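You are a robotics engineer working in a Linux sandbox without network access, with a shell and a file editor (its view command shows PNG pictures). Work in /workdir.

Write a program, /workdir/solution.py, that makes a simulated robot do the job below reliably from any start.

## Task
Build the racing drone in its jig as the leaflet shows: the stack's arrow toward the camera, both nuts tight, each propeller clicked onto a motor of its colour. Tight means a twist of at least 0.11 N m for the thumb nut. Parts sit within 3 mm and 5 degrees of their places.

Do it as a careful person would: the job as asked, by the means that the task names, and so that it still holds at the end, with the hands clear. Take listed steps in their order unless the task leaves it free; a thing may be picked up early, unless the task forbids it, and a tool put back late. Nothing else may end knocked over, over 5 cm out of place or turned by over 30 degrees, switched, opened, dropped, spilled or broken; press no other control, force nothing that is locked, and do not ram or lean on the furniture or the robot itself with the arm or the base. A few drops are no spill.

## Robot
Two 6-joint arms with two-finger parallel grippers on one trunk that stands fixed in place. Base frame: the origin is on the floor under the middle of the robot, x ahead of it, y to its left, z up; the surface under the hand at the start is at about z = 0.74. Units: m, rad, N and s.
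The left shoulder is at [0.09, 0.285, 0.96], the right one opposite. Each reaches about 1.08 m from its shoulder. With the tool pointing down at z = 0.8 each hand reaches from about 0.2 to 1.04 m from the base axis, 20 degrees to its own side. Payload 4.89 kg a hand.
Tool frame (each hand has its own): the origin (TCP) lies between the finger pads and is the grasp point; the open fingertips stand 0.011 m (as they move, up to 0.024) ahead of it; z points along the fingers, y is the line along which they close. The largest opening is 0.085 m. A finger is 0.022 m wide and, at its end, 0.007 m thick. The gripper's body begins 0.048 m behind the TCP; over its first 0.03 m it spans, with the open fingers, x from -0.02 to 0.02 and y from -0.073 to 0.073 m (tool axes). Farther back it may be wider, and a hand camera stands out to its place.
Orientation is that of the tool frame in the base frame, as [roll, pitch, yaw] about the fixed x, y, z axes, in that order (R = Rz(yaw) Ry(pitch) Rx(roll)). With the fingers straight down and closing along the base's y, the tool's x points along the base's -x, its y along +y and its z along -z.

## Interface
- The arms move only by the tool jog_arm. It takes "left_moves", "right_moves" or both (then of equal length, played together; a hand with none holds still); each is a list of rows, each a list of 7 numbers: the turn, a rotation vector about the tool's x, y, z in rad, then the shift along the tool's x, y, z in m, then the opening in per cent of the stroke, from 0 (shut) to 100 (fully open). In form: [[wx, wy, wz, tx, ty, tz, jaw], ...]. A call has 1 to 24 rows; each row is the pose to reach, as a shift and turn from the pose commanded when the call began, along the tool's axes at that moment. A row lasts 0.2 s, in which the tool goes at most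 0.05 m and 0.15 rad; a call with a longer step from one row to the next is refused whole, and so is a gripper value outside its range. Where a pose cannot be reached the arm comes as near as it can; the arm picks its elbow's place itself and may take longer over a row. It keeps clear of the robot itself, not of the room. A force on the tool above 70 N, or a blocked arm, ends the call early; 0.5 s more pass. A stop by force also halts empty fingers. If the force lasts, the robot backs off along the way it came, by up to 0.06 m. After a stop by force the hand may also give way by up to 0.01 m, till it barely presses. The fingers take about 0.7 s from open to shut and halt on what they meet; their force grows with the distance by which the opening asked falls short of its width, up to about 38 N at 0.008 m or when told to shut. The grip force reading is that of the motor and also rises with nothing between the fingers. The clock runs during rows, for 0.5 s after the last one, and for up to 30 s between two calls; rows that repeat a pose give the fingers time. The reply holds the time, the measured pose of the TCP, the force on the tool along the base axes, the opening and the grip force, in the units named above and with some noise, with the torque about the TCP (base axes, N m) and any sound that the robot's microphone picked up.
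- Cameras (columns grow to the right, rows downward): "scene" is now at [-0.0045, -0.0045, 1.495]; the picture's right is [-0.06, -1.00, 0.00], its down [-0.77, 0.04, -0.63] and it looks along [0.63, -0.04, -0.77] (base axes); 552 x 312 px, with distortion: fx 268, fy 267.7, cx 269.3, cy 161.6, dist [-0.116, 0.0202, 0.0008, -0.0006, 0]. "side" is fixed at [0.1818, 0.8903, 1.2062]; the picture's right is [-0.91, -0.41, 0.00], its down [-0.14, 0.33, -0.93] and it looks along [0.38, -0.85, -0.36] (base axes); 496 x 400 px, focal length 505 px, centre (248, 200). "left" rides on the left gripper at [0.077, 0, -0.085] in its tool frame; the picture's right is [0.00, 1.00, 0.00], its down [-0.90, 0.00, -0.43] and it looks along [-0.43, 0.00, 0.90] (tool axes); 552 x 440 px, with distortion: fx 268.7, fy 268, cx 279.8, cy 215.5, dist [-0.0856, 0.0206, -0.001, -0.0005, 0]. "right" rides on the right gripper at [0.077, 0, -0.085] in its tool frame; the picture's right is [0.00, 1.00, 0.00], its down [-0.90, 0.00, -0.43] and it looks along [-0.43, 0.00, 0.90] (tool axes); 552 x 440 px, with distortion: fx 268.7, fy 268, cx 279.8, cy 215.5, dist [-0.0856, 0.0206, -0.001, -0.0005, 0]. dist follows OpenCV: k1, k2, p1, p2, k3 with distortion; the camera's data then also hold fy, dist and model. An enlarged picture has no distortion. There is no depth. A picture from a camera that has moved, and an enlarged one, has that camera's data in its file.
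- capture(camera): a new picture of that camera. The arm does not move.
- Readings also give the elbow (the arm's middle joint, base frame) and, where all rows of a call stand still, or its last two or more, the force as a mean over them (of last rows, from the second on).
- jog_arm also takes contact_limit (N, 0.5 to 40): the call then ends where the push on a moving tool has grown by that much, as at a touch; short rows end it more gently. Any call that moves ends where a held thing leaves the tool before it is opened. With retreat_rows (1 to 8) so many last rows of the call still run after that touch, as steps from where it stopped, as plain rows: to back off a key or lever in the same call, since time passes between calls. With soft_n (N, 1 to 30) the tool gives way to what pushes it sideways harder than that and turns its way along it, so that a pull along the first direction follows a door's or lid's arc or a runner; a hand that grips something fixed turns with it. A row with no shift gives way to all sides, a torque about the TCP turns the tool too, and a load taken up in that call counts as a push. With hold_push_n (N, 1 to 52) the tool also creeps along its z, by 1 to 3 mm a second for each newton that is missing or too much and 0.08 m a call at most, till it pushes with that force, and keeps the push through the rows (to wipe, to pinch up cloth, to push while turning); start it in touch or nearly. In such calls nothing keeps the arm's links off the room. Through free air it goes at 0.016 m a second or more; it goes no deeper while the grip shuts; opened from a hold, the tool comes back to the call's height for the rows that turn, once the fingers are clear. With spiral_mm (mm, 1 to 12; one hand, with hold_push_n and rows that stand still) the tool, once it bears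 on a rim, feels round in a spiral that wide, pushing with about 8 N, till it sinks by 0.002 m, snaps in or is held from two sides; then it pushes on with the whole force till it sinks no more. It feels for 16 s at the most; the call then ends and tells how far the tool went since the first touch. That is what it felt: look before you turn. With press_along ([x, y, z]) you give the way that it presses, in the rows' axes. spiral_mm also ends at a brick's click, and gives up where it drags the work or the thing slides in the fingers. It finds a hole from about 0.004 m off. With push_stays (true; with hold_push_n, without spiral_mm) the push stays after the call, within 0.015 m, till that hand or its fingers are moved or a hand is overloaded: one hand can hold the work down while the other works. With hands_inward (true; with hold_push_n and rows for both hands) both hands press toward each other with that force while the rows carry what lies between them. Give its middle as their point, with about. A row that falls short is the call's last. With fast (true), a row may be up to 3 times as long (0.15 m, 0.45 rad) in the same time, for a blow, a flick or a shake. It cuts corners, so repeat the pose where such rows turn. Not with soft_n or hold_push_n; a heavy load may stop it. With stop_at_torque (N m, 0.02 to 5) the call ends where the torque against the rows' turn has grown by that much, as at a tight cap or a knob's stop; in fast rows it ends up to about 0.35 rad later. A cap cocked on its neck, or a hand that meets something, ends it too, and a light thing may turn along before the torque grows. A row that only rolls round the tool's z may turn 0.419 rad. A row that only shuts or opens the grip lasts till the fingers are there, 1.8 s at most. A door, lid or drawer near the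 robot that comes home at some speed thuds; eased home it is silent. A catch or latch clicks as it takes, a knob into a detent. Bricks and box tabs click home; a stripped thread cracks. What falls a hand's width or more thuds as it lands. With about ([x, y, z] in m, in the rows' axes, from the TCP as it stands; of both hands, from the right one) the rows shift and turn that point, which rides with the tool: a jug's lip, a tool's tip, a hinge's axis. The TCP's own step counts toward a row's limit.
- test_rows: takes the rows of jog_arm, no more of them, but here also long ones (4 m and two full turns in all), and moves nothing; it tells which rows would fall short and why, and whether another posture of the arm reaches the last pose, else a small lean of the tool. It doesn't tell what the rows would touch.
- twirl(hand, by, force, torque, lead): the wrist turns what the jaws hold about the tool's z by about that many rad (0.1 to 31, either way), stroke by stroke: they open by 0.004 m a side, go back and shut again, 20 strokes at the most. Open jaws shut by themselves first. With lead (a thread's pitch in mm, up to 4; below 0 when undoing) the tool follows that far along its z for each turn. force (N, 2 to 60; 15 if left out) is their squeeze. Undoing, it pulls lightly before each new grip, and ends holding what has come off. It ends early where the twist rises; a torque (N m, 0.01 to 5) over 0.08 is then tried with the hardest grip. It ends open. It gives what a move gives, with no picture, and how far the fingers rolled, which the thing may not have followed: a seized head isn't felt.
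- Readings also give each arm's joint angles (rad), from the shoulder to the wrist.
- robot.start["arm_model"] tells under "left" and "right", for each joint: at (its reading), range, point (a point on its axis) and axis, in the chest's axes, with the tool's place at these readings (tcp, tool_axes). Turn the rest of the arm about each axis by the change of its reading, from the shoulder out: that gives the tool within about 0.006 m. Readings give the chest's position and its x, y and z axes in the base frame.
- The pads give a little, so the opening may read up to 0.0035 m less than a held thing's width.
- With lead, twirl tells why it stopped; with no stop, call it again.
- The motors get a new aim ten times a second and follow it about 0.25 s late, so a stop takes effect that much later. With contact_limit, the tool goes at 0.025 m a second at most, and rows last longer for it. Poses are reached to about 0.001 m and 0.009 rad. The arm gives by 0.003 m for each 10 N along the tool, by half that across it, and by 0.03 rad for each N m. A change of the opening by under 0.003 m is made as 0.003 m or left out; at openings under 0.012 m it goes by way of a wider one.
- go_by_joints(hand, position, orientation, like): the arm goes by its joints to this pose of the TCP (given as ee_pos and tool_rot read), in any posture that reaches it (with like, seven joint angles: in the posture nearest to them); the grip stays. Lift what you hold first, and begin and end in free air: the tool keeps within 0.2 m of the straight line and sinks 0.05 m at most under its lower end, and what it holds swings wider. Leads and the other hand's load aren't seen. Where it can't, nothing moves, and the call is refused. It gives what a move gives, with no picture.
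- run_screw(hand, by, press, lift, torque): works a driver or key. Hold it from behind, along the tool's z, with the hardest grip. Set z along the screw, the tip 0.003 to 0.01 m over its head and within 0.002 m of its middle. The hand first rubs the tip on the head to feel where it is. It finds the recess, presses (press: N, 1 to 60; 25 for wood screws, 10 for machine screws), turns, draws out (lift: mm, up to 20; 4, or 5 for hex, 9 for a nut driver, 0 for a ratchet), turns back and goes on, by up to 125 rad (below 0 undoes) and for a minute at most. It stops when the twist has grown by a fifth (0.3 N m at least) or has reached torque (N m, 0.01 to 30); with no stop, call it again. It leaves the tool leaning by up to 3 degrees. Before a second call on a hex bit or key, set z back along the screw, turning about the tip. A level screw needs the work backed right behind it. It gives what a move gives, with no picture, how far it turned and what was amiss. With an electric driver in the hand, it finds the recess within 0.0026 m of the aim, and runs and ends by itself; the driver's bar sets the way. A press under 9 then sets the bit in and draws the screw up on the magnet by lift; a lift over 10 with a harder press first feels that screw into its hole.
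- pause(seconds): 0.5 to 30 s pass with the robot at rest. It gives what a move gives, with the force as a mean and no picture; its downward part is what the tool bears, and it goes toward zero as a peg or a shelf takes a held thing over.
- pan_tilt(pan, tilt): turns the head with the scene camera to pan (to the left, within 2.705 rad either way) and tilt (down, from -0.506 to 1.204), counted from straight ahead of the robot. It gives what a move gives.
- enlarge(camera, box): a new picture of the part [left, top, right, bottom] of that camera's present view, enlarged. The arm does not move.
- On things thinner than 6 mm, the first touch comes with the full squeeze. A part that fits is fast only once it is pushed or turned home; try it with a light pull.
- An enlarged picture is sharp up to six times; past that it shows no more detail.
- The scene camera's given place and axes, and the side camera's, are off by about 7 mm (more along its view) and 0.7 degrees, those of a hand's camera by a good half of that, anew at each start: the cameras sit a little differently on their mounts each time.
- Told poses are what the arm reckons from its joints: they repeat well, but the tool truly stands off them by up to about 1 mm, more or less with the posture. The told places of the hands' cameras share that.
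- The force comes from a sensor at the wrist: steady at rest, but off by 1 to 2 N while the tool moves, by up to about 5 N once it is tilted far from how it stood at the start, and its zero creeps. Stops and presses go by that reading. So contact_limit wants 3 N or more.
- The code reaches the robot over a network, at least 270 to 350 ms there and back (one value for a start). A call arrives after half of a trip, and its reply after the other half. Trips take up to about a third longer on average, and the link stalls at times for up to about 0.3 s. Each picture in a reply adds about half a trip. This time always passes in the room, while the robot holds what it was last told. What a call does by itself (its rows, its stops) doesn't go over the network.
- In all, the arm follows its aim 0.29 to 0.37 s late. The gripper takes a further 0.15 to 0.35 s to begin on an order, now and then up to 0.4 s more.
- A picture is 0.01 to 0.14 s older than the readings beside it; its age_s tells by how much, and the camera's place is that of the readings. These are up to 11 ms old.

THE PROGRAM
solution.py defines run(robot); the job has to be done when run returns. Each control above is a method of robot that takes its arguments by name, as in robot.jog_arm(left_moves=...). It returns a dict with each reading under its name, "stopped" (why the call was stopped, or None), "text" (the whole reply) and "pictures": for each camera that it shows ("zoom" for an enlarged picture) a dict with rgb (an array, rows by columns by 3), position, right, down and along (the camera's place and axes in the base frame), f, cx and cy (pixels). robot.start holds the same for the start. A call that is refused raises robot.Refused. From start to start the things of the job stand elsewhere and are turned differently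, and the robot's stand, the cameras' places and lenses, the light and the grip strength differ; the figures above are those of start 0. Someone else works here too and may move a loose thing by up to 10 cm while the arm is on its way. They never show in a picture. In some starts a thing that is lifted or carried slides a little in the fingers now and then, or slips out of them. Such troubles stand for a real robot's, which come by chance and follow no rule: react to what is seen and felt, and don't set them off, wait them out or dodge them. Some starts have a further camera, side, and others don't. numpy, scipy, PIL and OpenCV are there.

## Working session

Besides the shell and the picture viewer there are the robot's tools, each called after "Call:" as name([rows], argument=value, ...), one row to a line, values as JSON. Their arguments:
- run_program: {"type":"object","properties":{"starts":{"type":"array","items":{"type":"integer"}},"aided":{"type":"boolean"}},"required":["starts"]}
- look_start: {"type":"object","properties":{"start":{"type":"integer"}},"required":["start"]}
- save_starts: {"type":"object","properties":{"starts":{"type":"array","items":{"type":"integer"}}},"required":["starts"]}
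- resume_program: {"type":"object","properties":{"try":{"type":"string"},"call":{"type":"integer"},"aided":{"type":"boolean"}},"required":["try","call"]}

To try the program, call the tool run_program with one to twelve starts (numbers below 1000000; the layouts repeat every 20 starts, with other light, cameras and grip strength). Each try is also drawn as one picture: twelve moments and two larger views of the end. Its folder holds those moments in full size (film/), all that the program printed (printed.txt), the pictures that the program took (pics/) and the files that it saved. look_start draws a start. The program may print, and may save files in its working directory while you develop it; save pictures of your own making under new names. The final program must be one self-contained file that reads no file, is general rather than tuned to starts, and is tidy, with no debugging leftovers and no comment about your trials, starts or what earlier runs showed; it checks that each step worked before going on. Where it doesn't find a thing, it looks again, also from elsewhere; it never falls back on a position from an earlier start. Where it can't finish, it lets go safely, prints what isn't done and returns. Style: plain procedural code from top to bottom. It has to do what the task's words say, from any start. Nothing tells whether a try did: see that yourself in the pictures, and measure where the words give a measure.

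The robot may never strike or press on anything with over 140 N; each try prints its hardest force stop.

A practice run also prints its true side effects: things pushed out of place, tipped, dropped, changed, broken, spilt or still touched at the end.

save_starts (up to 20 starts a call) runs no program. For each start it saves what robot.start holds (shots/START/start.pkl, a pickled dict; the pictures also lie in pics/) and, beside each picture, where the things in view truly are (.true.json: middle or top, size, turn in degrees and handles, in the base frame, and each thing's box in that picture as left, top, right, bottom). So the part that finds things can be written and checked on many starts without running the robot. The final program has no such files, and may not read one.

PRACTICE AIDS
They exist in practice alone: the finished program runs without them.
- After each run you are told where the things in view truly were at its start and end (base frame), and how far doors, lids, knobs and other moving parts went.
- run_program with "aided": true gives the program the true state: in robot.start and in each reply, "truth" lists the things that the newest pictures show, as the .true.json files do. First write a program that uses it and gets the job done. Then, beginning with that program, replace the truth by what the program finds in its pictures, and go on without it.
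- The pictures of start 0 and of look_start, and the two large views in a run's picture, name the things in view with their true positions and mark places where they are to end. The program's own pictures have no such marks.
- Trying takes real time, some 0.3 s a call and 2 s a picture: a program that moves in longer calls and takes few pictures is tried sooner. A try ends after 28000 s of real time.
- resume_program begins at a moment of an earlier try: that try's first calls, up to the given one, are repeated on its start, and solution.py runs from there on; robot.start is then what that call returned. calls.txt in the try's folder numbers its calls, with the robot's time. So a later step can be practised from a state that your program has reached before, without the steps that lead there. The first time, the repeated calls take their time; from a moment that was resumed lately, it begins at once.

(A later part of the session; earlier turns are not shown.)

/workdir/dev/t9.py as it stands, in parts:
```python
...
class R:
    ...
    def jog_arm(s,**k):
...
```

Call:
run_program(starts=[0,6,9,10,11,14,16,17,18,19,21,32])

```text
start 0: the program ran to its end; ended at 1277 s after 587 calls; force stops 0; side effects: none; picture: runs/014_start0/film.png
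truly, at the start (base frame, m): red motor arm middle [0.447, 0.276, 0.756], turned 100.0 degrees; blue motor arm middle [0.572, 0.277, 0.756], turned 79.0 degrees; red motor arm middle [0.647, 0.276, 0.756], turned 74.0 degrees; blue motor arm middle [0.612, 0.168, 0.756], turned 179.0 degrees; mid plate middle [0.748, -0.232, 0.766], turned 155.0 degrees; top plate middle [0.823, -0.233, 0.754], turned 152.0 degrees; flight stack middle [0.731, 0.32, 0.746], turned -130.0 degrees; flight camera middle [0.731, 0.41, 0.751], turned -21.0 degrees; red racing propeller middle [0.491, -0.209, 0.761], turned 84.0 degrees; blue racing propeller middle [0.578, -0.224, 0.761], turned 77.0 degrees; red racing propeller middle [0.535, -0.217, 0.761], turned 82.0 degrees; blue racing propeller middle [0.621, -0.232, 0.761], turned 80.0 degrees; thumb nut middle [0.499, 0.175, 0.746], turned -96.0 degrees; thumb nut middle [0.581, -0.322, 0.746], turned -139.0 degrees; bottom plate middle [0.621, 0.015, 0.776], turned -90.0 degrees; propeller stand middle [0.556, -0.221, 0.751], turned -100.0 degrees
truly, at the end (base frame, m): red motor arm middle [0.573, 0.068, 0.771], turned 136.0 degrees; blue motor arm middle [0.574, -0.039, 0.771], turned -135.0 degrees; red motor arm middle [0.682, -0.038, 0.771], turned -44.0 degrees; blue motor arm middle [0.681, 0.07, 0.771], turned 45.0 degrees; mid plate middle [0.625, 0.015, 0.775], turned -90.0 degrees; top plate middle [0.628, 0.015, 0.792], turned 90.0 degrees; flight stack middle [0.628, 0.015, 0.77], turned -90.0 degrees; flight camera middle [0.564, 0.015, 0.775], turned -90.0 degrees; red racing propeller middle [0.719, -0.074, 0.785], turned -44.0 degrees; blue racing propeller middle [0.718, 0.106, 0.785], turned -135.0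 degrees; red racing propeller middle [0.535, 0.104, 0.785], turned -44.0 degrees; blue racing propeller middle [0.538, -0.075, 0.785], turned 46.0 degrees; thumb nut middle [0.587, 0.015, 0.802], turned 124.0 degrees; thumb nut middle [0.667, 0.015, 0.802], turned -70.0 degrees; shirt tub middle [0.582, -0.765, 0.782], turned -180.0 degrees
real 5016 cpu 216 sim 1277.2 calls 587

start 6: the program ran to its end; ended at 2001 s after 918 calls; force stops 1, the hardest at 70 N; side effects: racer mid is still touched; picture: runs/014_start6/film.png
truly, at the start (base frame, m): red motor arm middle [0.338, 0.15, 0.756], turned 74.0 degrees; blue motor arm middle [0.401, 0.379, 0.756], turned -143.0 degrees; red motor arm middle [0.712, 0.343, 0.756], turned -118.0 degrees; blue motor arm middle [0.467, 0.201, 0.756], turned -50.0 degrees; mid plate middle [0.611, -0.358, 0.766], turned 42.0 degrees; top plate middle [0.677, -0.298, 0.754], turned -152.0 degrees; flight stack middle [0.356, 0.006, 0.746], turned -131.0 degrees; flight camera middle [0.586, 0.124, 0.751], turned -59.0 degrees; red racing propeller middle [0.367, -0.305, 0.761], turned 94.0 degrees; blue racing propeller middle [0.455, -0.305, 0.761], turned 87.0 degrees; red racing propeller middle [0.411, -0.305, 0.761], turned 92.0 degrees; blue racing propeller middle [0.499, -0.305, 0.761], turned 90.0 degrees; thumb nut middle [0.514, -0.201, 0.746], turned -50.0 degrees; thumb nut middle [0.656, 0.088, 0.746], turned -21.0 degrees; plate rest middle [0.636, -0.321, 0.746], turned -62.0 degrees; racing drone leaflet middle [0.816, -0.001, 0.873], turned -90.0 degrees
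truly, at the end (base frame, m): red motor arm middle [0.581, -0.089, 0.772], turned -45.0 degrees; blue motor arm middle [0.621, -0.01, 0.751], turned 15.0 degrees; red motor arm middle [0.472, 0.018, 0.771], turned 136.0 degrees; blue motor arm middle [0.582, 0.018, 0.771], turned 44.0 degrees; mid plate middle [0.524, -0.036, 0.797], turned -90.0 degrees; top plate middle [0.677, -0.298, 0.754], turned -152.0 degrees; flight stack middle [0.356, 0.006, 0.746], turned -131.0 degrees; flight camera middle [0.586, 0.124, 0.751], turned -59.0 degrees; red racing propeller middle [0.367, -0.305, 0.761], turned 94.0 degrees; blue racing propeller middle [0.455, -0.305, 0.761], turned 87.0 degrees; red racing propeller middle [0.411, -0.305, 0.761], turned 92.0 degrees; blue racing propeller middle [0.499, -0.305, 0.761], turned 90.0 degrees; thumb nut middle [0.514, -0.201, 0.746], turned -50.0 degrees; thumb nut middle [0.656, 0.088, 0.746], turned -21.0 degrees; bottom plate middle [0.522, -0.035, 0.776], turned -90.0 degrees; racing drone leaflet middle [0.816, -0.001, 0.873], turned -90.0 degrees
n wiggle
    go(hand, shift(*push[:2] * 0.15 * MM, 1.6 * MM) @ hand["aim"])
    ~~^^^^^^^^^^^^^^^^^^^^^^^^^^^^^^^^^^^^^^^^^^^^^^^^^^^^^^^^^^^^
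  File "solution.py", line 866, in go
    return jog(hand, through(hand, list(goals), step), **options)
  File "solution.py", line 1834, in jog
    return _jog(hand, poses, **o)
  File "solution.py", line 843, in jog
    reply = hand["robot"].jog_arm(**rows_for(hand, batch), **options)
  File "solution.py", line 1783, in call
    if s.t > s.limit: raise RuntimeError("watchdog")
                      ^^^^^^^^^^^^^^^^^^^^^^^^^^^^^^
RuntimeError: watchdog

real 7650 cpu 380 sim 2001.2 calls 918

start 9: the program ran to its end; ended at 2029 s after 918 calls; force stops 0; side effects: none; picture: runs/014_start9/film.png
truly, at the start (base frame, m): red motor arm middle [0.601, 0.33, 0.756], turned -175.0 degrees; blue motor arm middle [0.489, 0.106, 0.756], turned 171.0 degrees; red motor arm middle [0.63, 0.216, 0.756], turned -38.0 degrees; blue motor arm middle [0.456, 0.249, 0.756], turned -6.0 degrees; mid plate middle [0.551, -0.378, 0.766], turned 179.0 degrees; top plate middle [0.636, -0.382, 0.754], turned 179.0 degrees; flight stack middle [0.625, 0.069, 0.746], turned -13.0 degrees; flight camera middle [0.333, 0.142, 0.751], turned -130.0 degrees; red racing propeller middle [0.301, -0.277, 0.761], turned 97.0 degrees; blue racing propeller middle [0.388, -0.272, 0.761], turned 90.0 degrees; red racing propeller middle [0.345, -0.275, 0.761], turned 95.0 degrees; blue racing propeller middle [0.432, -0.27, 0.761], turned 93.0 degrees; thumb nut middle [0.335, 0.213, 0.746], turned -20.0 degrees; thumb nut middle [0.384, 0.141, 0.746], turned -151.0 degrees; bottom plate middle [0.472, -0.085, 0.776], turned -90.0 degrees; racing drone leaflet middle [0.769, -0.086, 0.873], turned -90.0 degrees
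truly, at the end (base frame, m): red motor arm middle [0.52, -0.025, 0.777], turned 142.0 degrees; blue motor arm middle [0.532, -0.032, 0.771], turned 44.0 degrees; red motor arm middle [0.423, -0.031, 0.771], turned 136.0 degrees; blue motor arm middle [0.422, -0.138, 0.771], turned -136.0 degrees; mid plate middle [0.474, -0.085, 0.775], turned -90.0 degrees; top plate middle [0.477, -0.085, 0.792], turned -90.0 degrees; flight stack middle [0.477, -0.086, 0.77], turned -90.0 degrees; flight camera middle [0.413, -0.085, 0.775], turned -90.0 degrees; red racing propeller middle [0.301, -0.277, 0.761], turned 97.0 degrees; blue racing propeller middle [0.388, -0.272, 0.761], turned 90.0 degrees; red racing propeller middle [0.345, -0.275, 0.761], turned 95.0 degrees; blue racing propeller middle [0.432, -0.27, 0.761], turned 93.0 degrees; thumb nut middle [0.335, 0.213, 0.746], turned -20.0 degrees; thumb nut middle [0.437, -0.085, 0.798], turned 99.0 degrees; bottom plate middle [0.472, -0.085, 0.776], turned -90.0 degrees; propeller stand middle [0.366, -0.273, 0.751], turned -87.0 degrees
  ~~~~~~^^^^^^^^^^^^^
  File "solution.py", line 1426, in let_go
    rise(world, hand)
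    ~~~~^^^^^^^^^^^^^
  File "solution.py", line 966, in rise
    return jog(hand, between(hand, hand["aim"], clear, 0.008) + between(hand, clear, top, 0.025))
  File "solution.py", line 1834, in jog
    return _jog(hand, poses, **o)
  File "solution.py", line 843, in jog
    reply = hand["robot"].jog_arm(**rows_for(hand, batch), **options)
  File "solution.py", line 1783, in call
    if s.t > s.limit: raise RuntimeError("watchdog")
                      ^^^^^^^^^^^^^^^^^^^^^^^^^^^^^^
RuntimeError: watchdog

real 8223 cpu 608 sim 2028.8 calls 918

start 10: the program ran to its end; ended at 1978 s after 1044 calls; force stops 0; side effects: none; picture: runs/014_start10/film.png
truly, at the start (base frame, m): red motor arm middle [0.533, 0.094, 0.756], turned 171.0 degrees; blue motor arm middle [0.457, 0.233, 0.756], turned 48.0 degrees; red motor arm middle [0.757, 0.271, 0.756], turned -106.0 degrees; blue motor arm middle [0.498, 0.027, 0.756], turned 0.0 degrees; mid plate middle [0.583, -0.267, 0.764], turned -75.0 degrees; top plate middle [0.714, -0.39, 0.754], turned -177.0 degrees; flight stack middle [0.652, 0.111, 0.746], turned -124.0 degrees; flight camera middle [0.67, 0.044, 0.751], turned -176.0 degrees; red racing propeller middle [0.421, -0.39, 0.761], turned 94.0 degrees; blue racing propeller middle [0.509, -0.39, 0.761], turned 87.0 degrees; red racing propeller middle [0.465, -0.39, 0.761], turned 92.0 degrees; blue racing propeller middle [0.553, -0.39, 0.761], turned 90.0 degrees; thumb nut middle [0.387, -0.18, 0.746], turned 29.0 degrees; thumb nut middle [0.386, -0.296, 0.746], turned 11.0 degrees; plate rest middle [0.667, -0.393, 0.746], turned -87.0 degrees; propeller stand middle [0.487, -0.39, 0.751], turned -90.0 degrees
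truly, at the end (base frame, m): red motor arm middle [0.631, -0.189, 0.772], turned -45.0 degrees; blue motor arm middle [0.632, 0.2, 0.756], turned 45.0 degrees; red motor arm middle [0.677, -0.106, 0.757], turned -23.0 degrees; blue motor arm middle [0.523, -0.19, 0.772], turned -135.0 degrees; mid plate middle [0.535, -0.536, 0.754], turned -76.0 degrees; top plate middle [0.714, -0.39, 0.754], turned -177.0 degrees; flight stack middle [0.652, 0.111, 0.746], turned -124.0 degrees; flight camera middle [0.67, 0.044, 0.751], turned -176.0 degrees; red racing propeller middle [0.421, -0.39, 0.761], turned 94.0 degrees; blue racing propeller middle [0.509, -0.39, 0.761], turned 87.0 degrees; red racing propeller middle [0.465, -0.39, 0.761], turned 92.0 degrees; blue racing propeller middle [0.553, -0.39, 0.761], turned 90.0 degrees; thumb nut middle [0.387, -0.18, 0.746], turned 29.0 degrees; thumb nut middle [0.386, -0.296, 0.746], turned 11.0 degrees; propeller stand middle [0.487, -0.39, 0.751], turned -90.0 degrees; plate rest middle [0.667, -0.393, 0.746], turned -87.0 degrees
Not finished: the blue arm does not stay on its seat. Still to fit: red arm, blue arm, mid plate, stack, camera, top plate, nut, nut, red propeller, red propeller, blue propeller, blue propeller.
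real 7269 cpu 358 sim 1977.5 calls 1044

start 11: the program ran to its end; ended at 1314 s after 578 calls; force stops 0; side effects: none; picture: runs/014_start11/film.png
truly, at the start (base frame, m): red motor arm middle [0.397, 0.256, 0.756], turned 112.0 degrees; blue motor arm middle [0.69, 0.339, 0.756], turned -16.0 degrees; red motor arm middle [0.642, 0.255, 0.756], turned 10.0 degrees; blue motor arm middle [0.577, 0.446, 0.756], turned -98.0 degrees; mid plate middle [0.683, -0.252, 0.766], turned 168.0 degrees; top plate middle [0.765, -0.273, 0.754], turned 168.0 degrees; flight stack middle [0.524, 0.288, 0.746], turned 85.0 degrees; flight camera middle [0.719, 0.168, 0.751], turned 12.0 degrees; red racing propeller middle [0.465, -0.245, 0.761], turned 71.0 degrees; blue racing propeller middle [0.546, -0.28, 0.761], turned 64.0 degrees; red racing propeller middle [0.506, -0.262, 0.761], turned 69.0 degrees; blue racing propeller middle [0.586, -0.297, 0.761], turned 67.0 degrees; thumb nut middle [0.565, 0.184, 0.746], turned -112.0 degrees; thumb nut middle [0.391, -0.201, 0.746], turned -111.0 degrees; bottom plate middle [0.571, 0.015, 0.776], turned -90.0 degrees; propeller stand middle [0.526, -0.271, 0.751], turned -113.0 degrees
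truly, at the end (base frame, m): red motor arm middle [0.522, 0.069, 0.771], turned 136.0 degrees; blue motor arm middle [0.522, -0.039, 0.771], turned -135.0 degrees; red motor arm middle [0.632, -0.038, 0.771], turned -44.0 degrees; blue motor arm middle [0.632, 0.069, 0.771], turned 44.0 degrees; mid plate middle [0.574, 0.015, 0.775], turned -90.0 degrees; top plate middle [0.577, 0.015, 0.792], turned 90.0 degrees; flight stack middle [0.577, 0.015, 0.77], turned -90.0 degrees; flight camera middle [0.513, 0.014, 0.775], turned -90.0 degrees; red racing propeller middle [0.465, -0.245, 0.761], turned 71.0 degrees; blue racing propeller middle [0.705, 0.015, 0.752], turned 18.0 degrees; red racing propeller middle [0.506, -0.262, 0.761], turned 69.0 degrees; blue racing propeller middle [0.586, -0.297, 0.761], turned 67.0 degrees; thumb nut middle [0.617, 0.015, 0.802], turned -80.0 degrees; thumb nut middle [0.537, 0.015, 0.802], turned -67.0 degrees; shirt tub middle [0.532, -0.765, 0.782], turned -180.0 degrees; propeller stand middle [0.526, -0.271, 0.751], turned -113.0 degrees
Not finished: the blue propeller could not be picked up. Still to fit: red propeller, red propeller, blue propeller, blue propeller.
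real 4949 cpu 353 sim 1314.3 calls 578

start 14: the program ran to its end; ended at 1846 s after 925 calls; force stops 0; side effects: none; picture: runs/014_start14/film.png
truly, at the start (base frame, m): red motor arm middle [0.318, 0.037, 0.756], turned 27.0 degrees; blue motor arm middle [0.357, 0.231, 0.756], turned 84.0 degrees; red motor arm middle [0.532, 0.163, 0.756], turned 83.0 degrees; blue motor arm middle [0.433, 0.133, 0.756], turned -93.0 degrees; mid plate middle [0.628, -0.376, 0.765], turned -8.0 degrees; top plate middle [0.722, -0.336, 0.754], turned 169.0 degrees; flight stack middle [0.553, 0.305, 0.746], turned -14.0 degrees; flight camera middle [0.46, 0.278, 0.751], turned -31.0 degrees; red racing propeller middle [0.299, -0.275, 0.761], turned 78.0 degrees; blue racing propeller middle [0.384, -0.299, 0.761], turned 71.0 degrees; red racing propeller middle [0.341, -0.287, 0.761], turned 76.0 degrees; blue racing propeller middle [0.426, -0.311, 0.761], turned 74.0 degrees; thumb nut middle [0.299, -0.381, 0.746], turned -103.0 degrees; thumb nut middle [0.567, 0.064, 0.746], turned 112.0 degrees; racing drone leaflet middle [0.762, -0.037, 0.873], turned -91.0 degrees; plate rest middle [0.676, -0.327, 0.746], turned -101.0 degrees
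truly, at the end (base frame, m): red motor arm middle [0.533, -0.138, 0.771], turned -43.0 degrees; blue motor arm middle [0.532, -0.031, 0.771], turned 44.0 degrees; red motor arm middle [0.423, -0.031, 0.771], turned 136.0 degrees; blue motor arm middle [0.423, -0.138, 0.771], turned -136.0 degrees; mid plate middle [0.475, -0.085, 0.775], turned -90.0 degrees; top plate middle [0.478, -0.085, 0.792], turned -90.0 degrees; flight stack middle [0.478, -0.085, 0.77], turned -90.0 degrees; flight camera middle [0.413, -0.085, 0.775], turned -90.0 degrees; red racing propeller middle [0.57, -0.173, 0.785], turned -43.0 degrees; blue racing propeller middle [0.569, 0.005, 0.785], turned 45.0 degrees; red racing propeller middle [0.386, 0.005, 0.785], turned -44.0 degrees; blue racing propeller middle [0.426, -0.311, 0.761], turned 74.0 degrees; thumb nut middle [0.517, -0.085, 0.802], turned -8.0 degrees; thumb nut middle [0.437, -0.085, 0.802], turned 1.0 degrees; shirt tub middle [0.432, -0.865, 0.782], turned -180.0 degrees; propeller stand middle [0.362, -0.293, 0.751], turned -106.0 degrees
Not finished: the red propeller does not stay on its seat. Still to fit: red propeller, blue propeller.
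real 7962 cpu 426 sim 1845.4 calls 925

start 16: the program ran to its end; ended at 1073 s after 502 calls; force stops 0; side effects: none; picture: runs/014_start16/film.png
truly, at the start (base frame, m): red motor arm middle [0.445, 0.151, 0.756], turned 34.0 degrees; blue motor arm middle [0.467, 0.388, 0.756], turned -83.0 degrees; red motor arm middle [0.604, 0.225, 0.756], turned -180.0 degrees; blue motor arm middle [0.629, 0.38, 0.756], turned -69.0 degrees; mid plate middle [0.695, -0.268, 0.766], turned -151.0 degrees; top plate middle [0.771, -0.229, 0.754], turned -151.0 degrees; flight stack middle [0.537, 0.351, 0.746], turned 100.0 degrees; flight camera middle [0.411, 0.306, 0.751], turned 109.0 degrees; red racing propeller middle [0.417, -0.264, 0.761], turned 85.0 degrees; blue racing propeller middle [0.504, -0.279, 0.761], turned 78.0 degrees; red racing propeller middle [0.461, -0.272, 0.761], turned 83.0 degrees; blue racing propeller middle [0.548, -0.286, 0.761], turned 81.0 degrees; thumb nut middle [0.59, -0.151, 0.746], turned -19.0 degrees; thumb nut middle [0.371, 0.247, 0.746], turned -136.0 degrees; bottom plate middle [0.572, 0.015, 0.776], turned -90.0 degrees; propeller stand middle [0.483, -0.275, 0.751], turned -99.0 degrees
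truly, at the end (base frame, m): red motor arm middle [0.631, -0.039, 0.771], turned -46.0 degrees; blue motor arm middle [0.632, 0.069, 0.771], turned 44.0 degrees; red motor arm middle [0.523, 0.069, 0.771], turned 135.0 degrees; blue motor arm middle [0.524, -0.039, 0.771], turned -134.0 degrees; mid plate middle [0.575, 0.016, 0.775], turned -90.0 degrees; top plate middle [0.578, 0.015, 0.792], turned -90.0 degrees; flight stack middle [0.578, 0.015, 0.77], turned -90.0 degrees; flight camera middle [0.513, 0.015, 0.775], turned -90.0 degrees; red racing propeller middle [0.667, -0.076, 0.785], turned -46.0 degrees; blue racing propeller middle [0.669, 0.105, 0.785], turned 45.0 degrees; red racing propeller middle [0.487, 0.106, 0.785], turned -45.0 degrees; blue racing propeller middle [0.489, -0.076, 0.785], turned 46.0 degrees; thumb nut middle [0.617, 0.015, 0.802], turned -21.0 degrees; thumb nut middle [0.538, 0.015, 0.798], turned 131.0 degrees; shirt tub middle [0.532, -0.765, 0.782], turned -180.0 degrees; propeller stand middle [0.482, -0.275, 0.751], turned -99.0 degrees
real 5097 cpu 265 sim 1072.7 calls 502

start 17: the program ran to its end; ended at 989 s after 493 calls; force stops 0; side effects: none; picture: runs/014_start17/film.png
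truly, at the start (base frame, m): red motor arm middle [0.318, 0.028, 0.756], turned 105.0 degrees; blue motor arm middle [0.357, 0.28, 0.756], turned 111.0 degrees; red motor arm middle [0.673, 0.358, 0.756], turned -162.0 degrees; blue motor arm middle [0.491, 0.447, 0.756], turned 180.0 degrees; mid plate middle [0.556, -0.247, 0.766], turned -174.0 degrees; top plate middle [0.641, -0.24, 0.754], turned -174.0 degrees; flight stack middle [0.454, 0.2, 0.746], turned -91.0 degrees; flight camera middle [0.481, 0.268, 0.751], turned 93.0 degrees; red racing propeller middle [0.293, -0.189, 0.761], turned 99.0 degrees; blue racing propeller middle [0.38, -0.181, 0.761], turned 92.0 degrees; red racing propeller middle [0.336, -0.185, 0.761], turned 97.0 degrees; blue racing propeller middle [0.424, -0.177, 0.761], turned 95.0 degrees; thumb nut middle [0.358, 0.177, 0.746], turned -13.0 degrees; thumb nut middle [0.526, -0.136, 0.746], turned 8.0 degrees; bottom plate middle [0.472, 0.015, 0.776], turned -90.0 degrees; racing drone leaflet middle [0.764, 0.055, 0.873], turned -89.0 degrees
truly, at the end (base frame, m): red motor arm middle [0.422, 0.069, 0.771], turned 136.0 degrees; blue motor arm middle [0.423, -0.039, 0.771], turned -135.0 degrees; red motor arm middle [0.531, -0.039, 0.771], turned -45.0 degrees; blue motor arm middle [0.531, 0.069, 0.771], turned 45.0 degrees; mid plate middle [0.474, 0.015, 0.775], turned -90.0 degrees; top plate middle [0.477, 0.016, 0.792], turned -90.0 degrees; flight stack middle [0.477, 0.015, 0.77], turned -90.0 degrees; flight camera middle [0.413, 0.016, 0.775], turned -90.0 degrees; red racing propeller middle [0.568, -0.075, 0.785], turned -44.0 degrees; blue racing propeller middle [0.568, 0.105, 0.785], turned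 45.0 degrees; red racing propeller middle [0.385, 0.105, 0.785], turned 136.0 degrees; blue racing propeller middle [0.387, -0.075, 0.785], turned 45.0 degrees; thumb nut middle [0.437, 0.015, 0.802], turned 7.0 degrees; thumb nut middle [0.517, 0.015, 0.802], turned 115.0 degrees; shirt tub middle [0.432, -0.765, 0.782], turned -180.0 degrees
real 3315 cpu 145 sim 988.6 calls 493

start 18: the program ran to its end; ended at 1942 s after 937 calls; force stops 0; side effects: none; picture: runs/014_start18/film.png
truly, at the start (base frame, m): red motor arm middle [0.359, 0.249, 0.756], turned -74.0 degrees; blue motor arm middle [0.437, 0.243, 0.756], turned 92.0 degrees; red motor arm middle [0.617, 0.258, 0.756], turned -85.0 degrees; blue motor arm middle [0.389, 0.103, 0.756], turned 25.0 degrees; mid plate middle [0.613, -0.358, 0.766], turned -3.0 degrees; top plate middle [0.688, -0.319, 0.754], turned -173.0 degrees; flight stack middle [0.523, 0.12, 0.746], turned -72.0 degrees; flight camera middle [0.562, 0.324, 0.751], turned -128.0 degrees; red racing propeller middle [0.393, -0.368, 0.761], turned 117.0 degrees; blue racing propeller middle [0.474, -0.334, 0.761], turned 110.0 degrees; red racing propeller middle [0.433, -0.351, 0.761], turned 115.0 degrees; blue racing propeller middle [0.514, -0.316, 0.761], turned 113.0 degrees; thumb nut middle [0.354, -0.02, 0.746], turned 76.0 degrees; thumb nut middle [0.629, 0.11, 0.746], turned -12.0 degrees; plate rest middle [0.641, -0.325, 0.746], turned -83.0 degrees; propeller stand middle [0.453, -0.342, 0.751], turned -67.0 degrees
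truly, at the end (base frame, m): red motor arm middle [0.52, 0.248, 0.756], turned -49.0 degrees; blue motor arm middle [0.476, -0.083, 0.773], turned -131.0 degrees; red motor arm middle [0.617, 0.258, 0.756], turned -85.0 degrees; blue motor arm middle [0.411, 0.146, 0.756], turned 35.0 degrees; mid plate middle [0.613, -0.358, 0.766], turned -3.0 degrees; top plate middle [0.688, -0.319, 0.754], turned -173.0 degrees; flight stack middle [0.523, 0.12, 0.746], turned -72.0 degrees; flight camera middle [0.562, 0.324, 0.751], turned -128.0 degrees; red racing propeller middle [0.393, -0.368, 0.761], turned 117.0 degrees; blue racing propeller middle [0.474, -0.334, 0.761], turned 110.0 degrees; red racing propeller middle [0.433, -0.351, 0.761], turned 115.0 degrees; blue racing propeller middle [0.514, -0.316, 0.761], turned 113.0 degrees; thumb nut middle [0.354, -0.02, 0.746], turned 76.0 degrees; thumb nut middle [0.629, 0.11, 0.746], turned -12.0 degrees; shirt tub middle [0.482, -0.815, 0.782], turned -180.0 degrees; propeller stand middle [0.453, -0.342, 0.751], turned -67.0 degrees
Not finished: the red arm does not stay on its seat. Still to fit: red arm, red arm, blue arm, mid plate, stack, camera, top plate, nut, nut, red propeller, red propeller, blue propeller, blue propeller.
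real 7282 cpu 520 sim 1941.5 calls 937

start 19: the program ran to its end; ended at 1650 s after 841 calls; force stops 0; side effects: none; picture: runs/014_start19/film.png
truly, at the start (base frame, m): red motor arm middle [0.246, 0.249, 0.756], turned 72.0 degrees; blue motor arm middle [0.526, 0.394, 0.756], turned 27.0 degrees; red motor arm middle [0.363, 0.32, 0.756], turned -104.0 degrees; blue motor arm middle [0.456, 0.267, 0.756], turned 72.0 degrees; mid plate middle [0.562, -0.193, 0.766], turned 154.0 degrees; top plate middle [0.637, -0.232, 0.754], turned 154.0 degrees; flight stack middle [0.253, 0.092, 0.746], turned -33.0 degrees; flight camera middle [0.329, 0.218, 0.751], turned -30.0 degrees; red racing propeller middle [0.319, -0.299, 0.761], turned 130.0 degrees; blue racing propeller middle [0.39, -0.248, 0.761], turned 123.0 degrees; red racing propeller middle [0.355, -0.273, 0.761], turned 128.0 degrees; blue racing propeller middle [0.426, -0.222, 0.761], turned 126.0 degrees; thumb nut middle [0.438, -0.124, 0.746], turned 50.0 degrees; thumb nut middle [0.441, 0.162, 0.746], turned 39.0 degrees; plate rest middle [0.595, -0.212, 0.746], turned -116.0 degrees; racing drone leaflet middle [0.699, 0.115, 0.873], turned -93.0 degrees
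truly, at the end (base frame, m): red motor arm middle [0.373, 0.069, 0.771], turned 136.0 degrees; blue motor arm middle [0.373, -0.038, 0.771], turned -136.0 degrees; red motor arm middle [0.482, -0.039, 0.771], turned -44.0 degrees; blue motor arm middle [0.482, 0.069, 0.771], turned 44.0 degrees; mid plate middle [0.425, 0.016, 0.775], turned -90.0 degrees; top plate middle [0.428, 0.015, 0.792], turned 90.0 degrees; flight stack middle [0.428, 0.016, 0.77], turned -90.0 degrees; flight camera middle [0.364, 0.016, 0.775], turned -90.0 degrees; red racing propeller middle [0.319, -0.299, 0.761], turned 130.0 degrees; blue racing propeller middle [0.39, -0.248, 0.761], turned 123.0 degrees; red racing propeller middle [0.355, -0.273, 0.761], turned 128.0 degrees; blue racing propeller middle [0.52, 0.104, 0.785], turned 44.0 degrees; thumb nut middle [0.467, 0.015, 0.802], turned -41.0 degrees; thumb nut middle [0.387, 0.015, 0.802], turned 32.0 degrees; shirt tub middle [0.382, -0.765, 0.782], turned -180.0 degrees; propeller stand middle [0.372, -0.261, 0.751], turned -54.0 degrees
Not finished: the blue propeller does not stay on its seat. Still to fit: red propeller, red propeller, blue propeller, blue propeller.
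real 7471 cpu 283 sim 1649.5 calls 841

start 21: the program ran to its end; ended at 1185 s after 388 calls; force stops 0; side effects: none; picture: runs/014_start21/film.png
truly, at the start (base frame, m): red motor arm middle [0.369, 0.288, 0.756], turned -101.0 degrees; blue motor arm middle [0.622, 0.461, 0.756], turned -97.0 degrees; red motor arm middle [0.62, 0.345, 0.756], turned -177.0 degrees; blue motor arm middle [0.544, 0.228, 0.756], turned 111.0 degrees; mid plate middle [0.553, -0.171, 0.766], turned 3.0 degrees; top plate middle [0.633, -0.264, 0.754], turned 175.0 degrees; flight stack middle [0.493, 0.369, 0.746], turned 62.0 degrees; flight camera middle [0.396, 0.176, 0.751], turned 134.0 degrees; red racing propeller middle [0.299, -0.222, 0.761], turned 108.0 degrees; blue racing propeller middle [0.385, -0.201, 0.761], turned 101.0 degrees; red racing propeller middle [0.342, -0.211, 0.761], turned 106.0 degrees; blue racing propeller middle [0.427, -0.191, 0.761], turned 104.0 degrees; thumb nut middle [0.286, -0.022, 0.746], turned -80.0 degrees; thumb nut middle [0.293, 0.304, 0.746], turned -103.0 degrees; bottom plate middle [0.472, 0.015, 0.776], turned -90.0 degrees; plate rest middle [0.586, -0.26, 0.746], turned -95.0 degrees
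truly, at the end (base frame, m): red motor arm middle [0.531, -0.039, 0.771], turned -45.0 degrees; blue motor arm middle [0.423, -0.04, 0.771], turned -135.0 degrees; red motor arm middle [0.423, 0.069, 0.771], turned 135.0 degrees; blue motor arm middle [0.532, 0.068, 0.771], turned 44.0 degrees; mid plate middle [0.474, 0.015, 0.775], turned -90.0 degrees; top plate middle [0.633, -0.264, 0.754], turned 175.0 degrees; flight stack middle [0.477, 0.014, 0.77], turned -90.0 degrees; flight camera middle [0.396, 0.176, 0.751], turned 134.0 degrees; red racing propeller middle [0.299, -0.222, 0.761], turned 108.0 degrees; blue racing propeller middle [0.385, -0.201, 0.761], turned 101.0 degrees; red racing propeller middle [0.342, -0.211, 0.761], turned 106.0 degrees; blue racing propeller middle [0.427, -0.191, 0.761], turned 104.0 degrees; thumb nut middle [0.286, -0.022, 0.746], turned -80.0 degrees; thumb nut middle [0.293, 0.304, 0.746], turned -103.0 degrees; shirt tub middle [0.432, -0.765, 0.782], turned -180.0 degrees; plate rest middle [0.586, -0.26, 0.746], turned -95.0 degrees
Not finished: the camera could not be picked up. Still to fit: camera, top plate, nut, nut, red propeller, red propeller, blue propeller, blue propeller.
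real 4013 cpu 922 sim 1184.5 calls 388

start 32: the program ran to its end; ended at 2012 s after 763 calls; force stops 0; side effects: racer prop is still touched; picture: runs/014_start32/film.png
truly, at the start (base frame, m): red motor arm middle [0.344, 0.063, 0.756], turned 80.0 degrees; blue motor arm middle [0.357, 0.257, 0.756], turned -64.0 degrees; red motor arm middle [0.53, 0.126, 0.756], turned 87.0 degrees; blue motor arm middle [0.644, 0.253, 0.756], turned -158.0 degrees; mid plate middle [0.524, -0.323, 0.763], turned -173.0 degrees; top plate middle [0.636, -0.358, 0.754], turned -160.0 degrees; flight stack middle [0.611, 0.131, 0.746], turned -49.0 degrees; flight camera middle [0.615, 0.062, 0.751], turned -119.0 degrees; red racing propeller middle [0.315, -0.354, 0.761], turned 125.0 degrees; blue racing propeller middle [0.39, -0.308, 0.761], turned 118.0 degrees; red racing propeller middle [0.352, -0.331, 0.761], turned 123.0 degrees; blue racing propeller middle [0.428, -0.285, 0.761], turned 121.0 degrees; thumb nut middle [0.413, 0.12, 0.746], turned 171.0 degrees; thumb nut middle [0.349, 0.159, 0.746], turned -134.0 degrees; bottom plate middle [0.472, -0.085, 0.776], turned -90.0 degrees; racing drone leaflet middle [0.77, -0.058, 0.873], turned -90.0 degrees
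truly, at the end (base frame, m): red motor arm middle [0.424, -0.03, 0.771], turned 135.0 degrees; blue motor arm middle [0.531, -0.03, 0.771], turned 45.0 degrees; red motor arm middle [0.532, -0.138, 0.771], turned -44.0 degrees; blue motor arm middle [0.56, 0.037, 0.751], turned 15.0 degrees; mid plate middle [0.475, -0.084, 0.775], turned -90.0 degrees; top plate middle [0.478, -0.084, 0.792], turned -90.0 degrees; flight stack middle [0.478, -0.084, 0.77], turned -90.0 degrees; flight camera middle [0.413, -0.084, 0.775], turned -90.0 degrees; red racing propeller middle [0.48, -0.602, 0.978], turned 180.0 degrees; blue racing propeller middle [0.568, 0.006, 0.785], turned -135.0 degrees; red racing propeller middle [0.387, 0.007, 0.785], turned 134.0 degrees; blue racing propeller middle [0.423, -0.289, 0.761], turned 122.0 degrees; thumb nut middle [0.517, -0.085, 0.802], turned -172.0 degrees; thumb nut middle [0.437, -0.085, 0.803], turned -126.0 degrees; bottom plate middle [0.472, -0.085, 0.776], turned -90.0 degrees; shirt tub middle [0.432, -0.865, 0.782], turned -180.0 degrees
~^^^^^^^^^^^^^
  File "solution.py", line 1258, in seek
    view = sweep(world, hand, [place])[0]
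           ~~~~~^^^^^^^^^^^^^^^^^^^^^^
  File "solution.py", line 1076, in sweep
    views.append(look(world, hand))
                 ~~~~^^^^^^^^^^^^^
  File "solution.py", line 989, in look
    picture = hand["robot"].capture(camera=hand["name"])["pictures"][hand["name"]]
              ~~~~~~~~~~~~~~~~~~~~~^^^^^^^^^^^^^^^^^^^^^
  File "solution.py", line 1783, in call
    if s.t > s.limit: raise RuntimeError("watchdog")
                      ^^^^^^^^^^^^^^^^^^^^^^^^^^^^^^
RuntimeError: watchdog

real 7825 cpu 1118 sim 2012.1 calls 763
```

```bash
cd /workdir/dev; cat > sm.sh <<'E'
#!/bin/bash
# compact event list of a run
grep -h "DROPPED\|SLIPPED\|GONE\|done:\|Not fin\|passed its\|NO WAY" /workdir/runs/$1/trace.txt | sed -E 's/^\[([0-9]+)[^]]*\] +/\1:/; s/ (sight_seat|line_up).*//; s/(SLIPPED|GONE) ([a-z ]+) \[.*/\1 \2/; s/DROPPED/D/; s/done: /+/; s/Not finished.*/END/; s/jog_arm.*limit at/HIT/; s/\(the read.*//; s/propeller/prop/; s/ plate//' | tr '\n' ' '; echo
E
chmod +x sm.sh; for s in 0 6 9 10 11 14 16 17 18 19 21 32; do echo -n "== $s: "; ./sm.sh 014_start$s; done
```

```text
== 0: 49:+blue arm 73:+red arm 97:+blue arm 125:+red arm 139:D mid 174:+mid 186:D stack 216:+stack 230:D camera 237:+camera 252:D top 283:+top 295:D nut 397:+nut 409:D nut 480:+nut 510:+blue prop 534:+red prop 561:+red prop 586:+blue prop 
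== 6: 49:+blue arm 73:+red arm 88:D blue arm 121:+blue arm 146:+red arm 160:D mid 242:HIT 70 N  
== 9: 61:+blue arm 72:D red arm 103:+red arm 114:D blue arm 143:+blue arm 154:D red arm 207:+red arm 660:+mid 672:D stack 792:+stack 815:+camera 827:D top 873:+top 885:D nut 
== 10: 35:D blue arm 86:+blue arm 115:D red arm 148:+red arm 1043:END 
== 11: 38:D blue arm 46:+blue arm 70:+red arm 84:D blue arm 91:+blue arm 132:+red arm 146:D mid 178:+mid 190:D stack 233:+stack 256:+camera 268:D top 298:+top 309:D nut 342:+nut 368:+nut 380:D blue prop 577:END 
== 14: 46:+blue arm 68:+red arm 91:+blue arm 114:+red arm 128:D mid 162:+mid 174:D stack 204:+stack 215:D camera 268:+camera 279:D top 304:SLIPPED top 342:+top 356:D nut 431:+nut 497:+nut 523:+blue prop 549:+red prop 562:D red prop 924:END 
== 16: 58:+blue arm 82:+red arm 109:+blue arm 120:D red arm 173:+red arm 187:D mid 222:+mid 257:+stack 286:+camera 298:D top 334:+top 346:D nut 379:+nut 403:+nut 428:+blue prop 453:+red prop 478:+red prop 501:+blue prop 
== 17: 52:+blue arm 74:+red arm 99:+blue arm 126:+red arm 140:D mid 173:+mid 196:+stack 220:+camera 233:D top 278:+top 307:+nut 319:D nut 350:+nut 360:SLIPPED blue prop 393:+blue prop 404:D red prop 436:+red prop 462:+red prop 492:+blue prop 
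== 18: 47:+blue arm 58:D red arm 936:END 
== 19: 50:+blue arm 61:D red arm 93:+red arm 118:+blue arm 173:+red arm 187:D mid 223:+mid 248:+stack 259:D camera 290:+camera 318:+top 330:D nut 365:+nut 377:D nut 415:+nut 426:D blue prop 533:SLIPPED blue prop 840:END 
== 21: 46:+blue arm 86:+red arm 97:D blue arm 127:+blue arm 138:D red arm 169:+red arm 211:+mid 237:+stack 387:END 
== 32: 35:D blue arm 113:+blue arm 144:+red arm 155:D blue arm 274:+blue arm 298:+red arm 314:D mid 347:+mid 362:D stack 404:+stack 423:D camera 456:+camera 467:D top 507:+top 534:+nut 558:+nut 584:+blue prop 609:+red prop 620:D red prop 
```

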